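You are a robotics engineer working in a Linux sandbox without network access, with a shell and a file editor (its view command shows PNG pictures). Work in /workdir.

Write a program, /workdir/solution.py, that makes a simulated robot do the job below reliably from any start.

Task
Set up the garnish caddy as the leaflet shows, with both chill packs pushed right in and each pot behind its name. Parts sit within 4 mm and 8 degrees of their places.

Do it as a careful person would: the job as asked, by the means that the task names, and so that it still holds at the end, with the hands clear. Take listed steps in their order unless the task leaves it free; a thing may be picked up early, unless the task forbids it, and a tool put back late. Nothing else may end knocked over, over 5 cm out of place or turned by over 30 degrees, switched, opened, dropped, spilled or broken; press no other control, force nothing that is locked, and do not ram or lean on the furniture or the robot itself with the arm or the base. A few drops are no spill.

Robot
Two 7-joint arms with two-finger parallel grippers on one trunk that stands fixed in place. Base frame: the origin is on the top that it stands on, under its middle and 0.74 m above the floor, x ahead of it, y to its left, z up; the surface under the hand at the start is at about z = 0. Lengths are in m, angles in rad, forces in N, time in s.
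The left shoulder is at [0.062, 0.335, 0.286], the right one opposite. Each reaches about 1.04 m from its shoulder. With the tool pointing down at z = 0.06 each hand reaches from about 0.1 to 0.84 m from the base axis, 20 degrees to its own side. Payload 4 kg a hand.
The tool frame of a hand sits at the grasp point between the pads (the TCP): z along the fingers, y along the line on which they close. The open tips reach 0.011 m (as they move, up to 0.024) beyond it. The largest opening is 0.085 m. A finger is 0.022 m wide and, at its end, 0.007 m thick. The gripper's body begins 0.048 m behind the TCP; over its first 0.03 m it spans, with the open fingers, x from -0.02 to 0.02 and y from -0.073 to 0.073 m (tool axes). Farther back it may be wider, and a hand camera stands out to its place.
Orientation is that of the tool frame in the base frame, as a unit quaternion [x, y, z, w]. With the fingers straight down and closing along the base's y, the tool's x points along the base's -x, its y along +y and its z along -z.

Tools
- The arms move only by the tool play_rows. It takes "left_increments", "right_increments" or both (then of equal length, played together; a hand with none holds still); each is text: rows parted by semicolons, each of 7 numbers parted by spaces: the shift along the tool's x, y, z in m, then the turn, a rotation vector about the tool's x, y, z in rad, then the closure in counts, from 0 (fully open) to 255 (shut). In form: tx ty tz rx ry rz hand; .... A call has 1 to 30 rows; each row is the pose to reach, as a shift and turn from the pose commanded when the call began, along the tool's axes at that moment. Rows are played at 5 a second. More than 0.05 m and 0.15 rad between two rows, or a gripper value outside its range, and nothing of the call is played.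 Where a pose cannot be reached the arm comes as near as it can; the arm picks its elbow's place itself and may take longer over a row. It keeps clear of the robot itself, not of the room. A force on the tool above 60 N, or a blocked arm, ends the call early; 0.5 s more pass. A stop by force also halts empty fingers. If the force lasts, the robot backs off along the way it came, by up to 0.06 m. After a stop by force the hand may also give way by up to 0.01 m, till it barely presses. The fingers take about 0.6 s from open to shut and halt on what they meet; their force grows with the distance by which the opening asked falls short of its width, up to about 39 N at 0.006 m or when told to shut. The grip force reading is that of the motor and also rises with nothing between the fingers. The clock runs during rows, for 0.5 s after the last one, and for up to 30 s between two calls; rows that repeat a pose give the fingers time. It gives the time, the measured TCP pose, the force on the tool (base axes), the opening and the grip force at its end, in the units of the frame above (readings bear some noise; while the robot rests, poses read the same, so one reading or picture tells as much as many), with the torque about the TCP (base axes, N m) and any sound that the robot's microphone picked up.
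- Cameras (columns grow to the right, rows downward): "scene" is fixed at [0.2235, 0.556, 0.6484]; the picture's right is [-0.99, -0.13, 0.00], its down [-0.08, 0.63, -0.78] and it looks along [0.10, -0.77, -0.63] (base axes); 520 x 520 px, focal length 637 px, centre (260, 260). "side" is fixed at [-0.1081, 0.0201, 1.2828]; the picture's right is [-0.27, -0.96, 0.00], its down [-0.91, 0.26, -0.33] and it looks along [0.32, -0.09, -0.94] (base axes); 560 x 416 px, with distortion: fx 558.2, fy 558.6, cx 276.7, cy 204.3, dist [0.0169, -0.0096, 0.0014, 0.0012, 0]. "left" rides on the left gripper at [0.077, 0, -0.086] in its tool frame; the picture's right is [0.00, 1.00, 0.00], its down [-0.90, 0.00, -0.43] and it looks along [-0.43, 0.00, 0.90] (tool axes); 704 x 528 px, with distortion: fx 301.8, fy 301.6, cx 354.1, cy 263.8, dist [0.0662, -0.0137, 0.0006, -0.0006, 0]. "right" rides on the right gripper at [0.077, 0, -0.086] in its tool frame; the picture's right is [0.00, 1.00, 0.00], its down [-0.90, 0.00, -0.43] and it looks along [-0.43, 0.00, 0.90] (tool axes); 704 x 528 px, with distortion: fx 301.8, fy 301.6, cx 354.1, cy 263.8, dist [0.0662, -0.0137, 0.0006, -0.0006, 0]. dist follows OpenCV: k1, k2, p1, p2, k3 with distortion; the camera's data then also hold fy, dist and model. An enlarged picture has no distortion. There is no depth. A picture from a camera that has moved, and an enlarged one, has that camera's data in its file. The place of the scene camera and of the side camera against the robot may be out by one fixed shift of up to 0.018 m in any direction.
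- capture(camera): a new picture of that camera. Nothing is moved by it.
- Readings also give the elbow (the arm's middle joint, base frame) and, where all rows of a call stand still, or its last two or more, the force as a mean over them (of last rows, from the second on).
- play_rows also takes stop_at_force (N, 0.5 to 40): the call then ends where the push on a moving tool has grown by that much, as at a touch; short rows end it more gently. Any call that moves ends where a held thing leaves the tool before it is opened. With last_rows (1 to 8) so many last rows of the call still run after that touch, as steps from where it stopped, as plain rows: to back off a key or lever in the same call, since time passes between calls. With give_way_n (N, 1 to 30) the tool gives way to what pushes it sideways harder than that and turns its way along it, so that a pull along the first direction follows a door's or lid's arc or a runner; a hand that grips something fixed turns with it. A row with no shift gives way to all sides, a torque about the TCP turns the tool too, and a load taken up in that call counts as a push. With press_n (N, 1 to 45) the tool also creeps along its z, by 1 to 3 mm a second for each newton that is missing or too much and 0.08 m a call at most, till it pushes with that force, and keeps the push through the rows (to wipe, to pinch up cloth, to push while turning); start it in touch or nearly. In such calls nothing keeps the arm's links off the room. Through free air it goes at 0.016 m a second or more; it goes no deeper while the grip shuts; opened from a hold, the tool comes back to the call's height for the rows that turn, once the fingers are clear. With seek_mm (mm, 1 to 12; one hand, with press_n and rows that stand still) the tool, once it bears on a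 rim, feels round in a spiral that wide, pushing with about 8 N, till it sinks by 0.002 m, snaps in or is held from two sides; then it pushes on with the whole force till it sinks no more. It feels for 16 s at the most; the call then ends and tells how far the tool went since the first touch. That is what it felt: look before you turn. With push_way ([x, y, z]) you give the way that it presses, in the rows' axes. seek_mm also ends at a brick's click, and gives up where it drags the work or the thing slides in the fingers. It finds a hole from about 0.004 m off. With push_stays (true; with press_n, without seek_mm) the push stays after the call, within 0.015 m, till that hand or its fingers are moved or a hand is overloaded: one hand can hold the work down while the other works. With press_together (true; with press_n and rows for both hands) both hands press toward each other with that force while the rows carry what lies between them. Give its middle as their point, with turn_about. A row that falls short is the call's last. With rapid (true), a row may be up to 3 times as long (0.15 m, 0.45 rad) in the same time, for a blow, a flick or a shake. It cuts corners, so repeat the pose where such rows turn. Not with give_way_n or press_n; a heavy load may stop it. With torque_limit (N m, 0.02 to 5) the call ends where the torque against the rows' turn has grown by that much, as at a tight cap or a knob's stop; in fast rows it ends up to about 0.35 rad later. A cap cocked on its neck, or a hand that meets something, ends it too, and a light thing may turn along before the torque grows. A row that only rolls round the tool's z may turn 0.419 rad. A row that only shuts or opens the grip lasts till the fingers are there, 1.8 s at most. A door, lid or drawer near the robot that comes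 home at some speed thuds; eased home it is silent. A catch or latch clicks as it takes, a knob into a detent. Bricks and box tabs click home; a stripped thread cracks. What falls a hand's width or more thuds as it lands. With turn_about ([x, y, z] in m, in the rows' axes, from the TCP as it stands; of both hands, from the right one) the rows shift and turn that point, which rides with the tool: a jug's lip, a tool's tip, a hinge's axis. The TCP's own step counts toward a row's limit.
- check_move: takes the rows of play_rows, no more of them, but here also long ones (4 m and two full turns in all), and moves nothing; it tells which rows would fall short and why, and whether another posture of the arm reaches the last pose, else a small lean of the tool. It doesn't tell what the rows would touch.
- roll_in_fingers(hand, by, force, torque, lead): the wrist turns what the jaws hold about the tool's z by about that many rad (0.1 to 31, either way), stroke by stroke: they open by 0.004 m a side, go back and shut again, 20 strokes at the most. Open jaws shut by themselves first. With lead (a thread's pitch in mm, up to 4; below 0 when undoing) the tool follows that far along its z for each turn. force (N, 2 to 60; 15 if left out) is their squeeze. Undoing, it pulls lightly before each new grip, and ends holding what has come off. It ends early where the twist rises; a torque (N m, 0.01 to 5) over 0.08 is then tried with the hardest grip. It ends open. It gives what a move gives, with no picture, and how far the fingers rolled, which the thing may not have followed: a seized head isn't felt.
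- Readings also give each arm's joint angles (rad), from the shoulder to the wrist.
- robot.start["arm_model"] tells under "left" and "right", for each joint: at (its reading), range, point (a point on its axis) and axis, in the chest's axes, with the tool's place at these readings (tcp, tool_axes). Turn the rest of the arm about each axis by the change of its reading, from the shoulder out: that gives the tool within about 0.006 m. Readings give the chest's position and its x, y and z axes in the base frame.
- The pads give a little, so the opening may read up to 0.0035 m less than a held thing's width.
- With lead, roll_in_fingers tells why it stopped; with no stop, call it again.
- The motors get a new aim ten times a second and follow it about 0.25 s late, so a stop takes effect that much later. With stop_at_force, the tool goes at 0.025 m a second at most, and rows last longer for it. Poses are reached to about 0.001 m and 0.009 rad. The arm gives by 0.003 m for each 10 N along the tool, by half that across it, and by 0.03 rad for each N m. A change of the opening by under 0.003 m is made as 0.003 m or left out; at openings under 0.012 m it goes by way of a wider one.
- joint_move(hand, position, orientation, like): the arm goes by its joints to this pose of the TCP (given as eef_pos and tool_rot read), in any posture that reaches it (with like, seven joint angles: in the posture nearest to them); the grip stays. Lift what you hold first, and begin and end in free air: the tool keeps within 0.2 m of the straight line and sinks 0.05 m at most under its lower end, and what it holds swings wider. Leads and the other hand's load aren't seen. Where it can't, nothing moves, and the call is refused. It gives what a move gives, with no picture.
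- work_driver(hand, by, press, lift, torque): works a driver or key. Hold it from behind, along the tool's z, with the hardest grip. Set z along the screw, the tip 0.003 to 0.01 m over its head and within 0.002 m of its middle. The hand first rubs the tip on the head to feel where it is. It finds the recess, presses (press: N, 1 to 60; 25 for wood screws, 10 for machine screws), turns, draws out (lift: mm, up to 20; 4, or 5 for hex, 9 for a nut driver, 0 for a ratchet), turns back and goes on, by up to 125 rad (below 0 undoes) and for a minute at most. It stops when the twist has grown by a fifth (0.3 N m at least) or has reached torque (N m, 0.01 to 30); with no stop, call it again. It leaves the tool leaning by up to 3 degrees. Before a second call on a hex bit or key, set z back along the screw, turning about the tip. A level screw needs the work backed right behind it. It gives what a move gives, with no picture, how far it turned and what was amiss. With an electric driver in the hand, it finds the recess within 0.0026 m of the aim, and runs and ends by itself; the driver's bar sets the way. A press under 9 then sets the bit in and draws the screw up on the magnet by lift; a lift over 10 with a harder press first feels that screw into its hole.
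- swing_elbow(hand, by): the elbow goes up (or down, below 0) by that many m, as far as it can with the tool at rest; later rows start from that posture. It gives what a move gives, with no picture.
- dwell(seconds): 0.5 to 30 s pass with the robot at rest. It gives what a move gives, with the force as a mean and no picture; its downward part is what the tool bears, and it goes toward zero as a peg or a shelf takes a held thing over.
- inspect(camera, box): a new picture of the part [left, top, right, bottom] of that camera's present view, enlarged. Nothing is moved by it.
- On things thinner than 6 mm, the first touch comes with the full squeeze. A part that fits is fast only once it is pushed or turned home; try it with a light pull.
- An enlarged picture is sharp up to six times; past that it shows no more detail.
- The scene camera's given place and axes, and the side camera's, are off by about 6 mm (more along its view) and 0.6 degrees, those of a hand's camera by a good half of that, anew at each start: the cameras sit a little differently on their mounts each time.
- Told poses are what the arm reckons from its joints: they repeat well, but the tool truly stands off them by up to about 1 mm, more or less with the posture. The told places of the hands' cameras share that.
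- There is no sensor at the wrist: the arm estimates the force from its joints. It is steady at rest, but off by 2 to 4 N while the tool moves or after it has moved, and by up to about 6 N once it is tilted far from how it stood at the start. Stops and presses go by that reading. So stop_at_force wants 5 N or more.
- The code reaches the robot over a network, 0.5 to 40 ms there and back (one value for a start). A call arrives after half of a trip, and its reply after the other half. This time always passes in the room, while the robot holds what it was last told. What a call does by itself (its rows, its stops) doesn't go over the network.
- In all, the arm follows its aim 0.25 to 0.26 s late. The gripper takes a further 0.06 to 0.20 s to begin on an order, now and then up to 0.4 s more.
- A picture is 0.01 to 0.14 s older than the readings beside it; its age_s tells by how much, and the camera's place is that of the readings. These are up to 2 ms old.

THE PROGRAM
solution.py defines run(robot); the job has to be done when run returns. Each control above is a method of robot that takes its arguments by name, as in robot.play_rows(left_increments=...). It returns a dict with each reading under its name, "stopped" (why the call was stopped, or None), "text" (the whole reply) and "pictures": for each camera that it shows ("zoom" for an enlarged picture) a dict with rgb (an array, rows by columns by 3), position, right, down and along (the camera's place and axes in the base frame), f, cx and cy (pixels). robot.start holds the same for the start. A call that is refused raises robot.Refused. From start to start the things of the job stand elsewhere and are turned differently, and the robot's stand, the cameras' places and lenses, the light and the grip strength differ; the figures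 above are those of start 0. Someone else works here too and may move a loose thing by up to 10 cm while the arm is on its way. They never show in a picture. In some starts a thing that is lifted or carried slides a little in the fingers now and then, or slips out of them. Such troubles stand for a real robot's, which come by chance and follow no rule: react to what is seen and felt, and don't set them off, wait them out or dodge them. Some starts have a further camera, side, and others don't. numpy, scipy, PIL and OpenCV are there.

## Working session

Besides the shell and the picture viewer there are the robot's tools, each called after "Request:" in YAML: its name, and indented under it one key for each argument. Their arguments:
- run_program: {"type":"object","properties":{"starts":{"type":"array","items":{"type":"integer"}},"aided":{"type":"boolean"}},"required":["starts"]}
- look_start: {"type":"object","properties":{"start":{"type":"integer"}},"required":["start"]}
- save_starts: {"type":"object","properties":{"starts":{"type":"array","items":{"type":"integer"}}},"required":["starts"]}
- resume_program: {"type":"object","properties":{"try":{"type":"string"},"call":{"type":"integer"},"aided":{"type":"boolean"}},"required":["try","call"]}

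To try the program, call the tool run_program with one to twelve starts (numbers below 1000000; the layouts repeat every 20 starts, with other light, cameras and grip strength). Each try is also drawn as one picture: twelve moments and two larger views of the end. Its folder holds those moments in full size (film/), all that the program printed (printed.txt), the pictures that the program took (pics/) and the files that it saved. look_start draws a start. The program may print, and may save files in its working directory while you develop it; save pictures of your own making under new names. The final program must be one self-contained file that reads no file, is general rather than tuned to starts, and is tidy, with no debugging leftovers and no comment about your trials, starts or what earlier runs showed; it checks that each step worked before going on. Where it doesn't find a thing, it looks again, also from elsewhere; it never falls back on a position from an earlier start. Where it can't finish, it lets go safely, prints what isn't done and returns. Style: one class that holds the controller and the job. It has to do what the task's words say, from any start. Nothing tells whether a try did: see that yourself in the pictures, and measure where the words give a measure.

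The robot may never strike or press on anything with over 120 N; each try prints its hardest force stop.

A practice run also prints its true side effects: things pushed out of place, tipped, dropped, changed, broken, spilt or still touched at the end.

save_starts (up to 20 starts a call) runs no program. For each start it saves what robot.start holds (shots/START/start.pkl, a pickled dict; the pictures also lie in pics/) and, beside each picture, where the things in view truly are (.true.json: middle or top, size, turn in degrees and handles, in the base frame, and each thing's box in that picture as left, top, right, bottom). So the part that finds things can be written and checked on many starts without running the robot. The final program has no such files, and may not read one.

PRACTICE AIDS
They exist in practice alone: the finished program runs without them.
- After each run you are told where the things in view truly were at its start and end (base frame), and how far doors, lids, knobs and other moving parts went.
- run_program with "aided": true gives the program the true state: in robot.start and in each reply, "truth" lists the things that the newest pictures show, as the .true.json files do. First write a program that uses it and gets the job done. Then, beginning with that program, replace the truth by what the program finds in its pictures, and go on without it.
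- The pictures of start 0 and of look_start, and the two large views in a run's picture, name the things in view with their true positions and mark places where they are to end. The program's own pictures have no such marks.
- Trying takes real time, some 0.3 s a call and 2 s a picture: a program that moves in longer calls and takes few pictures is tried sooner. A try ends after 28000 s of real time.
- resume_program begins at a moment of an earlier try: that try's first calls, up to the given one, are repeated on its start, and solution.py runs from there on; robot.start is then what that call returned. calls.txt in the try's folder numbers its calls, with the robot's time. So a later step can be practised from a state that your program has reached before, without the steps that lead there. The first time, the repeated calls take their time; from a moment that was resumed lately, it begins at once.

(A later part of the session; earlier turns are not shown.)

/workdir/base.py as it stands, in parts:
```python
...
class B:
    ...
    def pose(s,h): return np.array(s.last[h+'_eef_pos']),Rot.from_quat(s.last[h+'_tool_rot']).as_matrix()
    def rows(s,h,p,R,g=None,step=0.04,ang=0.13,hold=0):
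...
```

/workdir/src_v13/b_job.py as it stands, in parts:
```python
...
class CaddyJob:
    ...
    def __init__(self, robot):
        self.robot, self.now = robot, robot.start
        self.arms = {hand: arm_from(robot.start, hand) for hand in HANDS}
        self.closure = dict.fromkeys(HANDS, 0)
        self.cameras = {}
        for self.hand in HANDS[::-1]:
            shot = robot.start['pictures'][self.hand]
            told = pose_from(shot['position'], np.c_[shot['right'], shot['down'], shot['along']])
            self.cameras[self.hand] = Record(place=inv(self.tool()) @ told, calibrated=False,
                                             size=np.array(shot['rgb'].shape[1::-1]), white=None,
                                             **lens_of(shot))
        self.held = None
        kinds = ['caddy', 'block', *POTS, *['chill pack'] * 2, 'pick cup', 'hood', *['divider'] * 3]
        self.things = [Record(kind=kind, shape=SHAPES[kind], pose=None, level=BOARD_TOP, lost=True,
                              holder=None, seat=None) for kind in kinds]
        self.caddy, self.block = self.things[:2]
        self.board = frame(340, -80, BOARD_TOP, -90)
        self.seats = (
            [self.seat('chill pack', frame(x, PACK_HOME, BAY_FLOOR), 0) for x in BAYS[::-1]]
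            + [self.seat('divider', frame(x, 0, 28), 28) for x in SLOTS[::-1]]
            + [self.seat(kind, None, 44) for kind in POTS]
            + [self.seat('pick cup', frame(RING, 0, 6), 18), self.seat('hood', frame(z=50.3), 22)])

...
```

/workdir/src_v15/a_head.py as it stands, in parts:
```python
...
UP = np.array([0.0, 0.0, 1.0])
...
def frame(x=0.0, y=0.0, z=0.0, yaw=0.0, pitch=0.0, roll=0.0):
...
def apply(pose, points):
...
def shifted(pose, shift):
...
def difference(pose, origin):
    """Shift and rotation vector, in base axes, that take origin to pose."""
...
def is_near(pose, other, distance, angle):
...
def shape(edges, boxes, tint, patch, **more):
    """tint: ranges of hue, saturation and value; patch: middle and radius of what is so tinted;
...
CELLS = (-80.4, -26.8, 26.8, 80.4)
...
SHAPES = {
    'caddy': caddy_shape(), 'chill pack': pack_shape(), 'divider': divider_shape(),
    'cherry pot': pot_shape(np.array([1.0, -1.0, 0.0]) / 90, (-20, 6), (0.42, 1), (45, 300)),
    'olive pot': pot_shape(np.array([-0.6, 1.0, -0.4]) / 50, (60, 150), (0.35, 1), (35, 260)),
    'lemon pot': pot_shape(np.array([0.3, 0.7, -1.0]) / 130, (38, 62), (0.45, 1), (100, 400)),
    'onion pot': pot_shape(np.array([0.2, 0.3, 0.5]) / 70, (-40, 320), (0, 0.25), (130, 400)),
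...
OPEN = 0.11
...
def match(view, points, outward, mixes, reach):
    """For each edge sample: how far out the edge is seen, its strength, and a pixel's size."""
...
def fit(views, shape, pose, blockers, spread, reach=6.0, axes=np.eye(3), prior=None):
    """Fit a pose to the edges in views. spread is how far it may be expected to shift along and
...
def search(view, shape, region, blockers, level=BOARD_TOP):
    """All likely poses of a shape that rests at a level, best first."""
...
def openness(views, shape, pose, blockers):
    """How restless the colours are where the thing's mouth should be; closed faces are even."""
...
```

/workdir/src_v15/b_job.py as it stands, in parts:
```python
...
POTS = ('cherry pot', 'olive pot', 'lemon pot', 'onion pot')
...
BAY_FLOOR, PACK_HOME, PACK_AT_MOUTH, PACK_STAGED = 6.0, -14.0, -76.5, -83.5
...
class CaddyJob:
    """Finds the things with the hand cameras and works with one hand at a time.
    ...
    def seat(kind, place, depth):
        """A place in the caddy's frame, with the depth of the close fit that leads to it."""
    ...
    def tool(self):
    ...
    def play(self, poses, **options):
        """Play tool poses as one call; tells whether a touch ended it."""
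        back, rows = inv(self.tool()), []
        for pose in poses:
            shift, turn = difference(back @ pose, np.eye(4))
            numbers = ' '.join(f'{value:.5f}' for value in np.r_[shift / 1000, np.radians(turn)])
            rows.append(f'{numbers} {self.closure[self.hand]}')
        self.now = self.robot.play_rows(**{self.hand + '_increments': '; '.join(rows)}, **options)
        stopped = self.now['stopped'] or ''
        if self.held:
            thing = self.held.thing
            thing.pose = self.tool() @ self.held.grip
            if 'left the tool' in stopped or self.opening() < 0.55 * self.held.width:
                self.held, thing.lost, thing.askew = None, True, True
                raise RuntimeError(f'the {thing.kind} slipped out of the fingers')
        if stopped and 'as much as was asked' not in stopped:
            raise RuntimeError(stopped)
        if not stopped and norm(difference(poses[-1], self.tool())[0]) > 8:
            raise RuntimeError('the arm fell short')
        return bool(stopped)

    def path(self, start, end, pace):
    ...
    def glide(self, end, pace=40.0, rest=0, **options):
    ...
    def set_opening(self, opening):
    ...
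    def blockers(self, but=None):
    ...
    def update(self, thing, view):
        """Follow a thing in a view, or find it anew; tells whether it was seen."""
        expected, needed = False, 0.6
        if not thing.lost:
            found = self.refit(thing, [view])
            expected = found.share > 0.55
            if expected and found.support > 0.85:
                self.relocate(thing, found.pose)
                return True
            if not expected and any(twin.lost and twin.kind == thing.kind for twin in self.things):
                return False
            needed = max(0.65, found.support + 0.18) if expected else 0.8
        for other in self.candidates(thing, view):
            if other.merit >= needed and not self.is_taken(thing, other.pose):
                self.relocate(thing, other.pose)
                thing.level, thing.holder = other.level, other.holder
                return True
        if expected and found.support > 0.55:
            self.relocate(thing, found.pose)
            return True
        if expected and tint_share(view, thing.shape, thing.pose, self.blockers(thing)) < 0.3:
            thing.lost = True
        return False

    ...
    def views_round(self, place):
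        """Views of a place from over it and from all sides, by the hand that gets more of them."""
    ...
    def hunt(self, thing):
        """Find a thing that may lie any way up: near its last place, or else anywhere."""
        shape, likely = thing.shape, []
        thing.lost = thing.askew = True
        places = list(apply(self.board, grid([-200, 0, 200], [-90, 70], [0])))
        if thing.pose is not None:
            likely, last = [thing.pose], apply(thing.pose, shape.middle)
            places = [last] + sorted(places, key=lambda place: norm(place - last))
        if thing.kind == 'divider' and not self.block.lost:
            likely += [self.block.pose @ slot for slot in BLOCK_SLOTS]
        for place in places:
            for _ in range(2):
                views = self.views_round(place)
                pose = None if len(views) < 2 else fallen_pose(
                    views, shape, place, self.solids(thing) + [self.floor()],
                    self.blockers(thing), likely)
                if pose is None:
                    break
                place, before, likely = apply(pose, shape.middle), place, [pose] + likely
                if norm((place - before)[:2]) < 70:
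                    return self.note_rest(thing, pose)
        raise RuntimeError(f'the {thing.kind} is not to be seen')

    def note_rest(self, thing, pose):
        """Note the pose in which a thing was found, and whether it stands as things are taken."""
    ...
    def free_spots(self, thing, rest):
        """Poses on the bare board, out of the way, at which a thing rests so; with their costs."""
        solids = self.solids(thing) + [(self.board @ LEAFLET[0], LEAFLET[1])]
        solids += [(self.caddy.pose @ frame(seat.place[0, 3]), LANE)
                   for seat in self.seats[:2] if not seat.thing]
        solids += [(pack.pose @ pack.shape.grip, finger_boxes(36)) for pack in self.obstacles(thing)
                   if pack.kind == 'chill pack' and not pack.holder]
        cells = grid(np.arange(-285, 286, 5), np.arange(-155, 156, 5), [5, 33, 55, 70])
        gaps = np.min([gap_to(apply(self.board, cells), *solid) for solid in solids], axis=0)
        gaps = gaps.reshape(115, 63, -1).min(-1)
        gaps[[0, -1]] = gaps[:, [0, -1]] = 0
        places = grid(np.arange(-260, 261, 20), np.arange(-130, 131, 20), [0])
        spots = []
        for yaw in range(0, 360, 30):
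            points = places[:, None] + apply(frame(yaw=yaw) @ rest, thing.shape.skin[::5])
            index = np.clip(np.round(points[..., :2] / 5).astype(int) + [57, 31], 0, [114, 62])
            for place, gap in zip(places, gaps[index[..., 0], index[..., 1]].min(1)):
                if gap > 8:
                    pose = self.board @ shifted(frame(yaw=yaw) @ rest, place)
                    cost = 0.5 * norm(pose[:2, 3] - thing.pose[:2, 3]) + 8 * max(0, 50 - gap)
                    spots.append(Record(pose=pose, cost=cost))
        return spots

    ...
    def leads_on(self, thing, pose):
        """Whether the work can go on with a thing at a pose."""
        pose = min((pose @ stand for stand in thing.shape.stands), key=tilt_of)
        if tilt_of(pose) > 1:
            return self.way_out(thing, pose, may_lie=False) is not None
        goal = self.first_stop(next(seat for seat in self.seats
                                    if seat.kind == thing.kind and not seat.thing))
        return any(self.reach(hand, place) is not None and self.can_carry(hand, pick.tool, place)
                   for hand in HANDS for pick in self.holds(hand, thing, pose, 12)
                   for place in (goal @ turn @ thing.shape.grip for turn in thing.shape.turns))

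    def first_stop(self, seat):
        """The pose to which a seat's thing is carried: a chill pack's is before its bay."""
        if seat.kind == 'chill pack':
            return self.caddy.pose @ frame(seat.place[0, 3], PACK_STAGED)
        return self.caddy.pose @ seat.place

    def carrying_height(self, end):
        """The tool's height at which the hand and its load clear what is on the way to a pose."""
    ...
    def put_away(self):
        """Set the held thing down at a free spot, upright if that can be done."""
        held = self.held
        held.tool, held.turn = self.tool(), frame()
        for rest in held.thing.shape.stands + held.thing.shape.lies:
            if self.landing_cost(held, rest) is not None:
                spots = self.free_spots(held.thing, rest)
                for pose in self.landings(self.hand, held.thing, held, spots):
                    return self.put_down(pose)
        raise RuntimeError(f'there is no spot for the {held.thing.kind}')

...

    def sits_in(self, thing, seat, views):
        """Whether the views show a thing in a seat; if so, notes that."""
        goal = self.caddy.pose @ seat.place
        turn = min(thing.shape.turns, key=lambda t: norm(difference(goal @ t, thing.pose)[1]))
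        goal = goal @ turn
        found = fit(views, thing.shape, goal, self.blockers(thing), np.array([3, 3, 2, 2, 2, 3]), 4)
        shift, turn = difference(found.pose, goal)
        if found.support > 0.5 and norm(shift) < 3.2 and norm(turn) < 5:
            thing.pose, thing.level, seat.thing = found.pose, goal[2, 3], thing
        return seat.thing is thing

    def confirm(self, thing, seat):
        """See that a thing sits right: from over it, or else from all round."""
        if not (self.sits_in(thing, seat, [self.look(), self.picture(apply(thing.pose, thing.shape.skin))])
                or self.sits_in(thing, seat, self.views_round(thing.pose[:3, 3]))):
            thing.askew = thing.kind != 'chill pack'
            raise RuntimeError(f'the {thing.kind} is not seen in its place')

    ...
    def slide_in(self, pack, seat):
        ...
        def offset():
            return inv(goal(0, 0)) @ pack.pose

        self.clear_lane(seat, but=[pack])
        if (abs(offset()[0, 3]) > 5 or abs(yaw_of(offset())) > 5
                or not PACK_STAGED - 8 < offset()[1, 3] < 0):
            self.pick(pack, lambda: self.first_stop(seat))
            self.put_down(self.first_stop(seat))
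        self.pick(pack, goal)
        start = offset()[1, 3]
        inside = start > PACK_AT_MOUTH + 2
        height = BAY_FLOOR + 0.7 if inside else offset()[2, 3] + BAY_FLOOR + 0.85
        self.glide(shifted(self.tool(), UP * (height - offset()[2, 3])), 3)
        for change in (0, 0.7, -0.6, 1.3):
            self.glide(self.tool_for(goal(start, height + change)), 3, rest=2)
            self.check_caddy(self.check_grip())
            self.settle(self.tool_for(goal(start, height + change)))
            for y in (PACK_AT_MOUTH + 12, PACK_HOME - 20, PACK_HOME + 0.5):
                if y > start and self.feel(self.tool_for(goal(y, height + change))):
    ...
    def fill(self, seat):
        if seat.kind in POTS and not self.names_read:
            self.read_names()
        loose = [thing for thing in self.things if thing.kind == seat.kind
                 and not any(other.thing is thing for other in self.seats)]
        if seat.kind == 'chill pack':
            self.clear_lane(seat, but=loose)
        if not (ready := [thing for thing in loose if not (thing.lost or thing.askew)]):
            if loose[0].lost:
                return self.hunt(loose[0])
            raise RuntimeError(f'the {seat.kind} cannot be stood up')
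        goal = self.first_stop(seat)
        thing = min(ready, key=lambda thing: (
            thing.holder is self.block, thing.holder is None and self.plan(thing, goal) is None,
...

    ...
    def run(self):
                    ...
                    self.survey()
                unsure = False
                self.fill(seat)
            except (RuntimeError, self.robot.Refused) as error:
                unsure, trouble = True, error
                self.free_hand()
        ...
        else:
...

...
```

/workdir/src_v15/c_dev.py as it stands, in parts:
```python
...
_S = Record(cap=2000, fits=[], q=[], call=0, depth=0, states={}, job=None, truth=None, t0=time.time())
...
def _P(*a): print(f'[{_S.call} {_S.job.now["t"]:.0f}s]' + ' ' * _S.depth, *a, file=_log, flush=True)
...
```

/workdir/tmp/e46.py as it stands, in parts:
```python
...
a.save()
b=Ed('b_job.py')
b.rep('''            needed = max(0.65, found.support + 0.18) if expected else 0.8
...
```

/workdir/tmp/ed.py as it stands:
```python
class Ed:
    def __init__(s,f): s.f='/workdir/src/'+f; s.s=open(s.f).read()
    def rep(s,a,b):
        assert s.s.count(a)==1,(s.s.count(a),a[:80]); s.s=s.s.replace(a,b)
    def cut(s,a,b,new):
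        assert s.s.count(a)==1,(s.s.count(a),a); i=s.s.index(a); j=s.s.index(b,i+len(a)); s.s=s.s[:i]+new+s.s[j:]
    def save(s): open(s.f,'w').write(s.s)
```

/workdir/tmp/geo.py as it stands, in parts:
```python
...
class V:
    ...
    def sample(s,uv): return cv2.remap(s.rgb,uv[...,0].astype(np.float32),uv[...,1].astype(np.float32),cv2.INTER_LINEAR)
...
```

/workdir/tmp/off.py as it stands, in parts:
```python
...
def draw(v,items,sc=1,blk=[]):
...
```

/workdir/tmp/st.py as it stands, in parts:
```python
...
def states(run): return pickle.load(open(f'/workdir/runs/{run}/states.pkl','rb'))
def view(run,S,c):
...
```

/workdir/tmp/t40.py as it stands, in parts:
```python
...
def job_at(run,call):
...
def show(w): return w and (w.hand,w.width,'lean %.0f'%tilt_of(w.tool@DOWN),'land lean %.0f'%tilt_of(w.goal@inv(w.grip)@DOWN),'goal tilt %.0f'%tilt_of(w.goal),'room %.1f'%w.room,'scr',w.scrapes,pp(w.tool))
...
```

View /workdir/runs/016_start100/film.png

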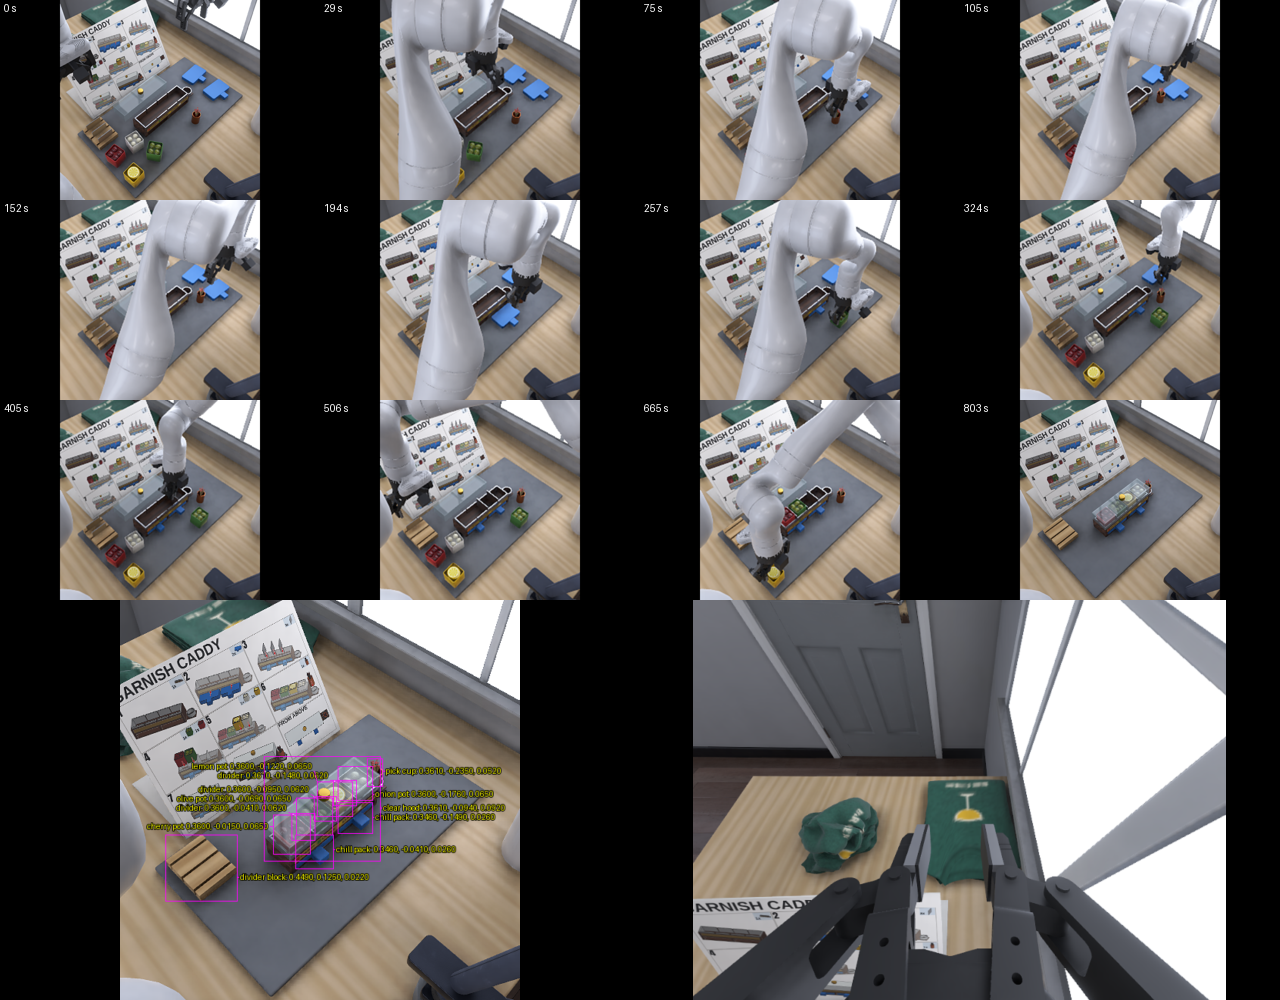

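```bash
cd /workdir/tmp; cat off.py; cat dd.py | head -60; for s in 100 101 102 103 104 105 106 107 108 109 110 111; do grep -A12 "> pick .* pick cup" ../runs/016_start$s/log.txt | grep -E "< pick|check_grip pick|sits_in pick" | sed -e 's/  */ /g' | awk '{printf "%s | ", $0} END {print ""}' | sed -e 's/\[[0-9]* [0-9]*s\]//g' | cut -c1-230; done
```

```text
import sys,pickle,json,time; sys.path.insert(0,'/workdir/src')
from a_head import *
from PIL import Image
np.set_printoptions(suppress=True,precision=2,linewidth=160)
TOLD=np.eye(4); TOLD[:3,:3]=Rotation.from_matrix(np.column_stack([[0,1,0],[-.902,0,-.431],[-.431,0,.902]])).as_matrix(); TOLD[:3,3]=77,0,-86
def mk(p,mount=np.eye(4),white=None,board=None,w=None):
    C=np.eye(4); C[:3,:3]=Rotation.from_matrix(np.column_stack([p['right'],p['down'],p['along']])).as_matrix(); C[:3,3]=np.array(p['position'])*1000
    v=Record(rgb=cv2.GaussianBlur(p['rgb'].astype(np.float32),(0,0),.6),raw=p['rgb'],told=C,camera=C@mount,tool=C@inv(TOLD),opening=p.get('w',.085)*1000 if w is None else w,focus=np.array([p['f'],p.get('fy',p['f'])]),centre=np.array([p['cx'],p['cy']])-.5,dist=p.get('dist',np.zeros(5)))
    if white is None:
        pts=apply(board if board is not None else frame(340,-80,12,-90),grid(np.arange(-270,271,8),np.arange(-140,141,8),[0])); pts=pts[in_sight(v,pts,[])]
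        c=colours(v,pts); c=c[tinted(c,((-40,320),(0,.33),(45,190)))]; white=np.median(c,0)
    v.white=white; v.rgb*=100/white; return v
def load(f,**k): return mk(pickle.load(open(f,'rb')),**k)
NAME={'garnish caddy':'caddy','clear hood':'hood','divider block':'block','grey prep board':'board'}
def tpose(t):
    k=NAME.get(t['name'],t['name']); c=np.array(t['centre'])*1000; z=c[2]-t['size'][2]*500
    if k=='board': z=12
    T=frame(c[0],c[1],z,t['yaw'])
    if k=='caddy': T=T@frame(-22.6)
    return k,T
def draw(v,items,sc=1,blk=[]):
    im=cv2.resize(v.raw,None,fx=sc,fy=sc,interpolation=cv2.INTER_CUBIC)
    for sh,T in items:
        P,O,M,_=edges_seen(v,sh,T,blk); off,st,px=match(v,P,O,M,.9); ok=(st>.15)&(np.abs(off)<.5+.9*px)
        for q,o in zip((project(v,P)+.5)*sc-.5,ok): cv2.circle(im,(int(round(q[0])),int(round(q[1]))),1 if sc>1 else 0,(0,255,0) if o else (255,0,255),-1)
    return im
def show(ims,cols=2,f='m'):
    h=max(i.shape[0] for i in ims); w=max(i.shape[1] for i in ims); W=np.zeros((h*((len(ims)+cols-1)//cols),w*cols,3),np.uint8)
    for k,i in enumerate(ims): W[k//cols*h:k//cols*h+i.shape[0],k%cols*w:k%cols*w+i.shape[1]]=i
    Image.fromarray(W).save(f'/workdir/tmp/{f}.png')
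def pp(T): return np.r_[T[:3,3],Rotation.from_matrix(T[:3,:3]).as_euler('ZYX',degrees=True)].round(2)
from st import *
def drops(kind=None):
    out=[]
    for r in sorted(glob.glob('/workdir/runs/014_start*')+glob.glob('/workdir/runs/01[5-9]_start*')+glob.glob('/workdir/runs/02*_start*')):
        run=r.split('/')[-1]
        try: S=states(run)
        except Exception: continue
        for c,s in S.items():
            if 'drop' in s and (kind is None or kind in s['drop']['kind']):
                d=s['drop']; nm={'hood':'clear hood'}.get(d['kind'],d['kind'])
                T=[t for c2 in d['calls'] for t in (S[c2]['truth']['things'] if isinstance(S[c2]['truth'],dict) else S[c2]['truth']) if t['name']==nm]
                known=[apply(p,SHAPES[k].middle) for i,(k,p,l,_,_) in enumerate(s['things']) if k==d['kind'] and not l and i!=d['index']]
                T=[t for t in T if all(norm(np.array(t['centre'])*1000-k)>8 for k in known)]
                T=sorted(T,key=lambda t:norm(np.array(t['centre'][:2])*1000-d['P'][:2]))
                out.append(Record(run=run,S=S,s=s,name=run.split('start')[1]+':'+str(d['calls'][-1]),centre=np.array(T[0]['centre'])*1000 if T else None,tilt=T[0]['tilt'] if T else None,yaw=T[0]['yaw'] if T else None,**d))
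    return out
def crop(v,P,r=60,size=200,im=None):
    q=project(v,P[None])[0]; h=r*v.focus[0]/max(apply(inv(v.camera),P)[2],20)
    M=np.array([[size/2/h,0,size/2-q[0]*size/2/h],[0,size/2/h,size/2-q[1]*size/2/h]]); return cv2.warpAffine(v.raw if im is None else im,M,(size,size),flags=cv2.INTER_CUBIC)
 < pick right grip [ -0.27 0. 45.61 90. -0.16 180. ] sup 0.64/1.00 w 29.6 |  check_grip pick cup [0.62, 0.62, 0.62, 0.62, 0.62, 0.62, 0.62]  |  sits_in pick cup True [ 0.06 1.69 1.6 90.15 -1.52 -0.52] sup 0.79/0.79 |  < pick right
 < pick right grip [ 0.87 0.05 45.98 75. 0.51 -179.93] sup 0.63/1.00 w 29.5 |  check_grip pick cup [0.66, 0.67, 0.67, 0.67, 0.67, 0.67, 0.66]  |  sits_in pick cup True [ -0.02 0.33 1.29 105.1 -0.18 -0.68] sup 0.78/0.78 |  < pick r
 < pick right grip [ 0.12 0.05 45.79 75. 0.07 179.91] sup 0.67/1.00 w 30.0 |  check_grip pick cup [0.71, 0.72, 0.72, 0.72, 0.72, 0.72, 0.71]  |  sits_in pick cup True [ 0.02 -0.16 0.99 105.08 -0.15 -0.23] sup 0.87/0.77 |  < pick r
 < pick right grip [ 0.36 -0.01 45.45 45. -0. 180. ] sup 0.66/1.00 w 29.7 |  check_grip pick cup [0.61, 0.62, 0.62, 0.62, 0.62, 0.62, 0.62]  |  sits_in pick cup True [ -0.49 -0.19 0.97 135.07 0.07 -0.63] sup 0.83/0.78 |  < pick ri
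 < pick right grip [ 0.2 -0.12 44.99 75. -0. 180. ] sup 0.61/1.00 w 30.1 |  check_grip pick cup [0.64, 0.65, 0.65, 0.65, 0.65, 0.66, 0.65]  |  sits_in pick cup True [ 0.41 0.25 1.52 105.04 -0.23 -0.7 ] sup 0.83/0.78 |  < pick righ
 < pick right grip [ 0.66 -0.05 45.7 75. 0.3 179.8 ] sup 0.63/1.00 w 29.9 |  check_grip pick cup [0.65, 0.66, 0.66, 0.66, 0.66, 0.66, 0.65]  |  sits_in pick cup True [ -0.15 1.53 1.33 104.97 -1.14 -0.65] sup 0.82/0.78 |  < pick ri
 < pick right grip [ 1.15 -0.09 45.44 75. 0.09 -179.93] sup 0.67/1.00 w 29.1 |  check_grip pick cup [0.67, 0.71, 0.71, 0.71, 0.71, 0.71, 0.71]  |  sits_in pick cup True [ 0.08 0.47 0.91 105.06 0.03 -0.42] sup 0.80/0.78 |  < pick r
 < pick right grip [ 0.6 -0.17 45.5 60. -0.1 -179.8 ] sup 0.65/1.00 w 29.9 |  check_grip pick cup [0.62, 0.64, 0.64, 0.64, 0.64, 0.64, 0.64]  |  sits_in pick cup True [ -0.12 -0.39 1.14 119.87 0.07 -0.67] sup 0.85/0.78 |  < pick r
 < pick right grip [ 0.77 -0.07 46.05 75. -0.07 -179.92] sup 0.68/1.00 w 29.6 |  check_grip pick cup [0.66, 0.64, 0.64, 0.64, 0.64, 0.64, 0.65]  |  sits_in pick cup True [ -0.73 0.18 1.2 105.09 0.01 -0.42] sup 0.85/0.78 |  < pick 
 < pick right grip [ -0.26 -0.24 45.94 75. -0.32 179.47] sup 0.60/1.00 w 29.3 |  check_grip pick cup [0.6, 0.62, 0.62, 0.62, 0.62, 0.62, 0.62]  | 
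 < pick right grip [ 0.61 0.06 45.51 120. -0.22 -179.71] sup 0.72/1.00 w 30.0 |  check_grip pick cup [0.67, 0.67, 0.67, 0.67, 0.68, 0.67, 0.68]  |  sits_in pick cup True [ 0.07 -0.62 0.88 60.04 -0.34 -0.35] sup 0.83/0.78 |  < pick
 < pick right grip [ 0.43 0.1 45.5 75. 0.02 -179.84] sup 0.62/1.00 w 29.5 |  check_grip pick cup [0.63, 0.63, 0.63, 0.63, 0.63, 0.63, 0.66]  |  sits_in pick cup True [ -0.05 -0.16 1.2 105.01 -0.22 -0.92] sup 0.78/0.79 |  < pick ri
```

```bash
cd /workdir/tmp; cat > t41.py <<'EOF'
from dd import *
ims=[]
for run in ['016_start109','016_start105']:
    S=states(run); cs=[c for c,s in S.items() if s['held'] and s['things'][s['held'][0]][0]=='pick cup' and s['zoom']]
    for c in cs[:2]:
        v=view(run,S,c); s=S[c]; T=s['things'][s['held'][0]][1]
        im=draw(v,[(SHAPES['pick cup'],T)],sc=1); print(run,c,im.shape)
        ims.append(cv2.resize(im,(700,int(700*im.shape[0]/im.shape[1]))))
show(ims,2)
EOF
python3 t41.py
```

```text
016_start109 37 (525, 704, 3)
016_start109 375 (525, 704, 3)
016_start105 37 (525, 704, 3)
016_start105 411 (525, 704, 3)
```

View /workdir/tmp/m.png

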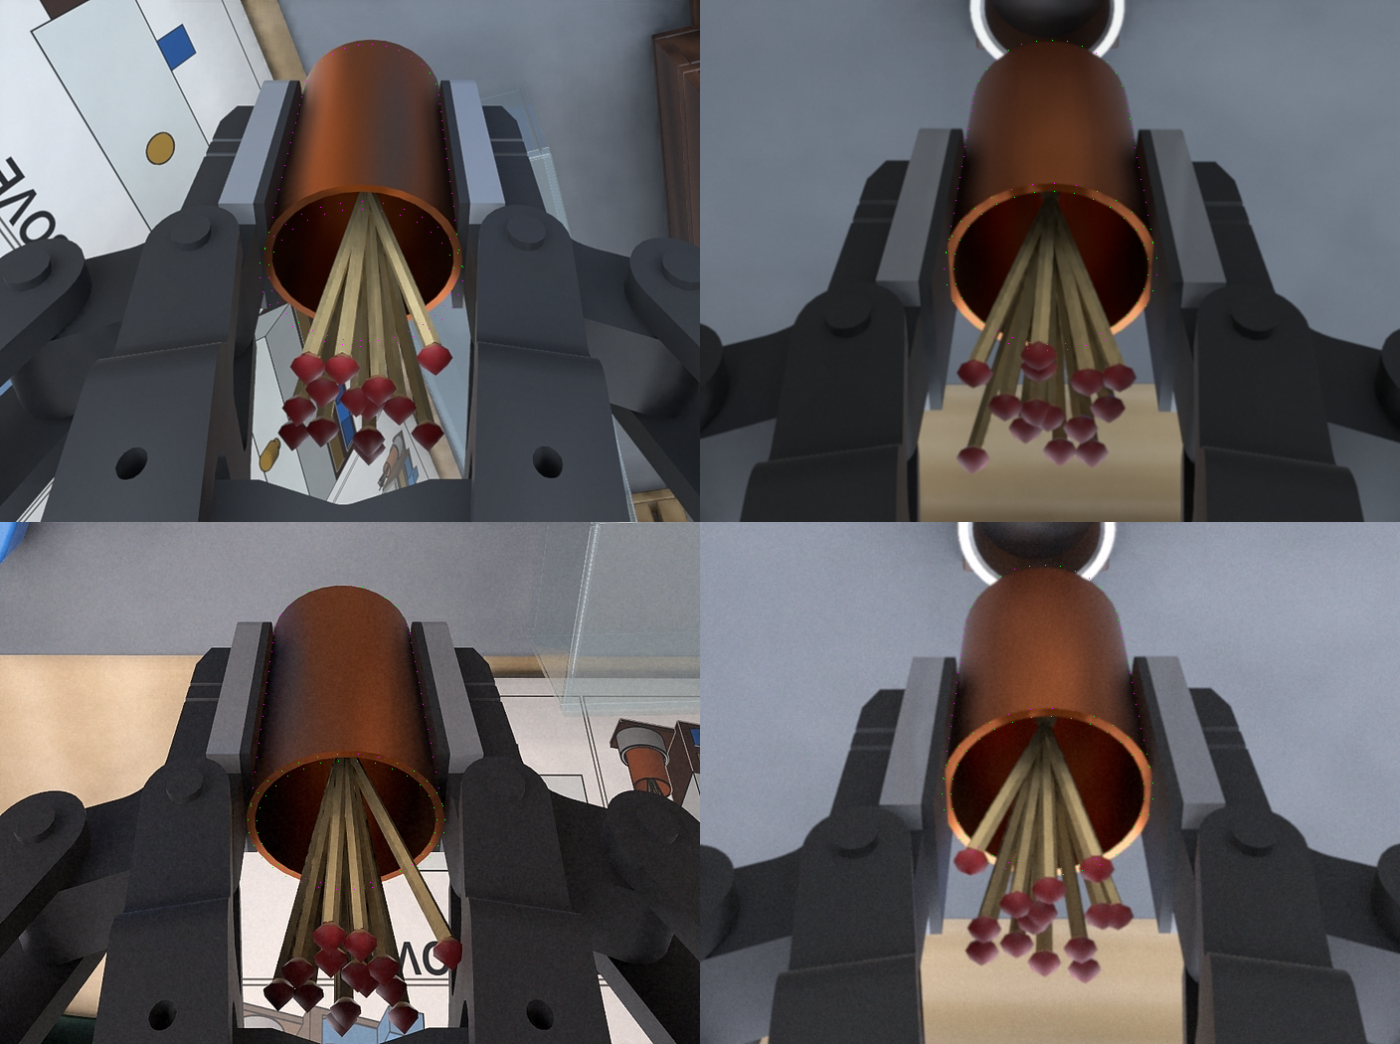

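```bash
cd /workdir/tmp; cat > t42.py <<'EOF'
# seat test on hunts: supports for empty and filled seats from the 5 views round
from t40 import *
import re, st as ST
for d in sorted(glob.glob('/workdir/runs/01[56]_start*')):
    run=d.split('/')[-1]; L=open(d+'/log.txt').read().split('\n'); S=None; seen=set(); kind=None
    for l in L:
        if m:=re.search(r'> hunt \w+ (.*)',l): kind=m.group(1); first=True
        if (m:=re.match(r'\[(\d+) .*fallen_pose (\d) views',l)) and first:
            first=False; c=int(m.group(1)); n=int(m.group(2))
            if len([k for k in seen if k[0]==kind])>=2: continue
            seen.add((kind,c)); S=S or ST.states(run); cs=[k for k in S if k<=c][-n:]; V=[ST.view(run,S,k) for k in cs]
            j=job_at(run,c); t=[t for t in j.things if t.kind==kind and t.lost and t.askew]
            if not t: continue
            t=t[0]; sh=t.shape; out=[]
            places=[s.place for s in j.seats if s.kind==kind and not s.thing] if kind not in POTS else [frame(x,0,28) for x in CELLS]
            for p in places:
                g=j.caddy.pose@p; f=fit(V,sh,g,j.blockers(t),np.array([3,3,2,2,2,3]),4); s_,tu=difference(f.pose,g)
                out.append('%.2f/%.2f %.0fmm%s'%(f.support,f.share,norm(s_),' o%.2f'%openness(V,sh,f.pose,j.blockers(t)) if sh.mouth and f.support>.4 else ''))
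            print(run,c,kind,out,flush=True)
EOF
python3 t42.py
```

```text
015_start24 59 pick cup ['0.12/0.90 4mm']
015_start24 100 chill pack ['0.00/0.41 0mm', '0.00/0.41 0mm']
015_start24 155 chill pack ['0.00/0.32 0mm', '0.00/0.19 0mm']
015_start24 280 divider ['0.07/1.00 1mm', '0.07/1.00 0mm', '0.10/1.00 1mm']
015_start24 316 onion pot ['0.28/0.20 4mm', '0.30/0.76 4mm', '0.25/1.00 3mm', '0.15/0.77 1mm']
015_start24 335 divider ['0.06/1.00 2mm', '0.08/1.00 2mm', '0.10/1.00 2mm']
015_start29 65 pick cup ['0.03/0.85 1mm']
015_start29 102 pick cup ['0.15/0.91 4mm']
015_start29 253 divider ['0.04/1.00 3mm', '0.06/1.00 2mm', '0.07/1.00 1mm']
015_start29 290 onion pot ['0.13/0.71 3mm', '0.17/0.79 2mm', '0.16/0.85 3mm', '0.18/0.75 6mm']
015_start29 321 divider ['0.05/1.00 2mm', '0.05/1.00 1mm', '0.07/1.00 1mm']
015_start29 556 cherry pot ['0.03/0.69 4mm', '0.00/0.40 0mm', '0.00/0.00 0mm', '0.00/0.00 0mm']
015_start29 617 olive pot ['0.14/0.51 2mm', '0.06/0.53 1mm', '0.00/0.76 0mm', '0.00/0.35 0mm']
015_start29 654 olive pot ['0.00/0.32 2mm', '0.10/0.65 3mm', '0.00/0.42 0mm', '0.00/0.00 0mm']
015_start29 755 lemon pot ['0.09/0.72 1mm', '0.82/0.61 2mm o0.11', '0.03/0.63 4mm', '0.00/0.21 0mm']
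015_start31 59 pick cup ['0.14/1.00 3mm']
015_start31 89 chill pack ['0.00/0.41 0mm', '0.00/0.03 0mm']
015_start31 270 chill pack ['0.00/0.41 0mm', '0.00/0.04 0mm']
015_start33 59 pick cup ['0.13/0.96 7mm']
015_start33 237 divider ['0.06/1.00 3mm', '0.07/1.00 2mm', '0.07/1.00 1mm']
015_start33 275 onion pot ['0.12/1.00 2mm', '0.13/1.00 1mm', '0.12/1.00 1mm', '0.14/1.00 2mm']
015_start33 306 divider ['0.04/1.00 2mm', '0.06/1.00 1mm', '0.06/1.00 1mm']
015_start40 59 pick cup ['0.03/0.78 3mm']
015_start40 140 olive pot ['0.00/0.40 0mm', '0.00/0.78 0mm', '0.00/1.00 0mm', '0.00/0.76 0mm']
015_start40 242 divider ['0.09/1.00 3mm', '0.05/1.00 2mm', '0.05/1.00 1mm']
015_start40 280 divider ['0.29/0.22 2mm', '0.12/1.00 2mm', '0.05/1.00 2mm']
015_start40 587 cherry pot ['0.03/0.78 3mm', '0.01/0.82 1mm', '0.00/0.46 0mm', '0.11/0.09 0mm']
015_start40 642 cherry pot ['0.00/0.65 0mm', '0.04/1.00 2mm', '0.04/1.00 2mm', '0.04/0.63 0mm']
015_start46 59 pick cup ['0.13/0.89 4mm']
015_start46 207 divider ['0.00/0.00 0mm', '0.06/1.00 2mm', '0.06/1.00 1mm']
015_start46 225 divider ['0.00/0.00 0mm', '0.08/1.00 3mm', '0.06/1.00 2mm']
016_start100 61 pick cup ['0.09/0.86 2mm']
016_start100 282 divider ['0.06/1.00 3mm']
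016_start101 60 pick cup ['0.12/0.88 4mm']
016_start102 60 pick cup ['0.11/0.89 5mm']
016_start102 88 chill pack ['0.00/0.28 0mm', '0.00/0.00 0mm']
016_start103 134 chill pack ['0.00/0.18 0mm']
016_start103 215 divider ['0.12/0.41 1mm', '0.08/1.00 2mm', '0.04/1.00 2mm']
016_start104 60 pick cup ['0.02/0.81 3mm']
016_start105 327 lemon pot ['0.07/0.53 1mm', '0.78/0.57 1mm o0.11', '0.06/0.26 3mm', '0.00/0.25 0mm']
016_start108 60 pick cup ['0.12/0.90 3mm']
016_start109 60 pick cup ['0.14/1.00 3mm']
016_start109 396 pick cup ['0.68/0.84 0mm o0.31']
016_start111 60 pick cup ['0.15/1.00 3mm']
```

```bash
cd /workdir/tmp; cat > e48.py <<'EOF'
from ed import Ed
b=Ed('b_job.py')
b.rep('''                self.held, thing.lost, thing.askew = None, True, True
                raise RuntimeError(f'the {thing.kind} slipped out of the fingers')
''','''                self.held = None
                thing.lost = thing.askew = thing.holder is None
                raise RuntimeError(f'the {thing.kind} slipped out of the fingers')
''')
b.rep('''            expected = found.share > 0.55
''','''            expected = found.share > (0.12 if thing.holder is self.caddy else 0.55)
''')
b.rep('''        """Find a thing that may lie any way up: near its last place, or else anywhere."""
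''','''        """Find a thing that may lie any way up: in its seat, near its last place, or anywhere."""
''')
b.rep('''                views = self.views_round(place)
                pose = None''','''                views = self.views_round(place)
                if any(self.sits_in(thing, seat, views) for seat in self.free_seats(thing.kind)):
                    return
                pose = None''')
b.rep('''                    return self.note_rest(thing, pose)
''','''                    self.note_rest(thing, pose)
                    return
''')
b.rep('''        goal = self.first_stop(next(seat for seat in self.seats
                                    if seat.kind == thing.kind and not seat.thing))
''','''        goal = self.first_stop(self.free_seats(thing.kind)[0])
''')
b.rep('''                   for seat in self.seats[:2] if not seat.thing]
''','''                   for seat in self.free_seats('chill pack')]
''')
b.rep('''    def first_stop(self, seat):''','''    def free_seats(self, kind):
        return [seat for seat in self.seats if seat.kind == kind and not seat.thing]

    def first_stop(self, seat):''')
b.cut('''    def sits_in(self, thing, seat, views):''','''    def confirm(self''','''    def sits_in(self, thing, seat, views):
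        """Whether the views show a thing the right way up in a seat; if so, notes that."""
        shape, goal, blockers = thing.shape, self.caddy.pose @ seat.place, self.blockers(thing)
        found = fit(views, shape, goal, blockers, np.array([3, 3, 2, 2, 2, 3]), 4)
        if found.support < 0.5 or not is_near(found.pose, goal, 3.2, 5):
            return False
        if thing.askew and shape.mouth and openness(views, shape, found.pose, blockers) < OPEN:
            return False
        thing.pose, thing.level, thing.holder = found.pose, goal[2, 3], self.caddy
        seat.thing, thing.lost, thing.askew = thing, False, False
        return True

''')
b.rep('''and found.support > 0.85:
                    self.note_rest''','''and found.support > 0.7:
                    self.note_rest''')
b.rep('''        held.tool, held.turn = self.tool(), frame()
''','''        if held.thing.holder is self.caddy:
            out = PACK_STAGED - (inv(self.caddy.pose) @ held.thing.pose)[1, 3]
            self.glide(shifted(self.tool(), out * self.caddy.pose[:3, 1]), 3)
            held.thing.holder = None
        held.tool, held.turn = self.tool(), frame()
''')
b.rep('''        start = offset()[1, 3]
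''','''        pack.holder, pack.level = self.caddy, goal()[2, 3]
        start = offset()[1, 3]
''')
b.rep('''                unsure = False
                self.fill(seat)
''','''                unsure = False
                if not seat.thing:
                    self.fill(seat)
''')
b.save()
EOF
python3 e48.py; grep -n "holder" ../src/b_job.py | cut -c1-150
```

```text
38:                              askew=False, holder=None) for kind in kinds]
75:                thing.lost = thing.askew = thing.holder is None
189:            if other.holder is thing:
194:                divider.holder, divider.lost = thing, False
200:        spread = IN_SLOT if thing.holder is self.block else np.minimum(ON_TOP, reach / 2)
220:                found.merit, found.holder = found.support * min(1, found.share / 0.6), self.block
230:            expected = found.share > (0.12 if thing.holder is self.caddy else 0.55)
240:                thing.level, thing.holder = other.level, other.holder
255:                          or not (thing.holder or thing.kind == 'divider'))
316:        shape, holder = thing.shape, None
322:                pose, holder = self.block.pose @ slot @ frame(y=along), self.block
323:        if not holder and tipped < 1.5 + np.degrees(3 / shape.radius):
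326:        for height in [] if holder else [0, BOARD_TOP] + [BOARD_TOP + 20] * (pose is level):
329:        thing.pose, thing.level, thing.holder, thing.lost = pose, pose[2, 3], holder, False
496:                   if pack.kind == 'chill pack' and not pack.holder]
657:        thing.holder = None
664:            thing.askew = thing.holder is not self.caddy
691:        thing.holder = None
701:                for other in self.obstacles(thing) if other.shape.pinches and not other.holder}
771:    def release(self, pose, holder=None):
773:        held.thing.pose, held.thing.level, held.thing.holder = pose, pose[2, 3], holder
797:        if held.thing.holder is self.caddy:
800:            held.thing.holder = None
825:        thing.pose, thing.level, thing.holder = found.pose, goal[2, 3], self.caddy
881:                      and not thing.holder and not any(thing is other for other in but)
902:        pack.holder, pack.level = self.caddy, goal()[2, 3]
934:            thing.holder is self.block, thing.holder is None and self.plan(thing, goal) is None,
```

```bash
cd /workdir/tmp; cat > e49.py <<'EOF'
from ed import Ed
b=Ed('b_job.py')
b.rep('''            if loose[0].lost:
                return self.hunt(loose[0])
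            raise RuntimeError(f'the {seat.kind} cannot be stood up')
''','''            for thing in loose:
                if thing.lost:
                    return self.hunt(thing)
            raise RuntimeError(f'the {seat.kind} cannot be stood up')
''')
b.save()
EOF
python3 e49.py; cat > ../src/d_drop.py <<'EOF'


# ======================= DEV ONLY: let things fall on purpose, then let the job recover
import os, random
_seed = int(''.join(c for c in os.getcwd().split('start')[-1] if c.isdigit()) or 0) if 'start' in os.getcwd() else random.randrange(10 ** 6)
_rng = random.Random(_seed)
_S.cap = 2300
_PLANS = [{'divider': 2, 'pot': 1, 'hood': 1}, {'divider': 1, 'pot': 2, 'pick cup': 1}, {'divider': 1, 'pot': 1, 'pick cup': 1, 'hood': 1}, {'chill pack': 1, 'divider': 2, 'pot': 1}]
_plan = _PLANS[_seed % len(_PLANS)]; _N = {'divider': 3, 'pot': 4, 'pick cup': 1, 'chill pack': 2, 'hood': 1}
_todo = {k: _rng.sample(range(_N[k]), n) for k, n in _plan.items()}; _count = dict.fromkeys(_N, 0)
_co = CaddyJob.carry_over
def _carry(j, end):
    t = j.held.thing; k = 'pot' if t.kind in POTS else t.kind
    if t.askew or hasattr(t, 'carried'): return _co(j, end)
    t.carried = True; _count[k] += 1
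    if _count[k] - 1 not in _todo.get(k, []): return _co(j, end)
    h = max(j.carrying_height(end), end[2, 3] + 10); t0 = j.tool(); top = shifted(t0, UP * (h - t0[2, 3])); over = shifted(end, UP * (h - end[2, 3]))
    u = _rng.random()
    if u < .25 and k != 'hood': how = 'lift'; rows = j.path(t0, top, 12); n = _rng.randrange(len(rows) // 2, len(rows))
    else:
        how = 'carry'; j.glide(top, 12); rows = j.path(top, over, 25); n = _rng.randrange(len(rows))
        if u > .8: how = 'over'; n = len(rows)
    for c in range(0, n, 25): j.play(rows[c:min(n, c + 25)])
    held, j.held = j.held, None
    _P('DROP', t.kind, how, apply(j.tool() @ held.grip, t.shape.middle).round())
    j.set_opening(held.width + 4); j.play(rows[n:n + 3] + [rows[min(n + 2, len(rows) - 1)]] * 3); j.held = held
    j.set_opening(0); j.play([j.tool()] * 3)
CaddyJob.carry_over = _carry
EOF
cd /workdir; ./mk.sh d_drop.py; cd tmp; timeout 300 python3 fake.py 4 0.05 0.1 10 11 12 | cut -c1-150
```

```text
1993 ../solution.py
== 10 The garnish caddy is set up. calls 153 pics 101 cpu 9
== 11 The garnish caddy is set up. calls 180 pics 111 cpu 16
     move pick cup left 29.3 lean 0>0 to tilt 0
     moved lemon pot
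     move chill pack left 62 lean 15>15 to tilt 0
== 12 The garnish caddy is set up. calls 155 pics 101 cpu 6
     moved hood
```

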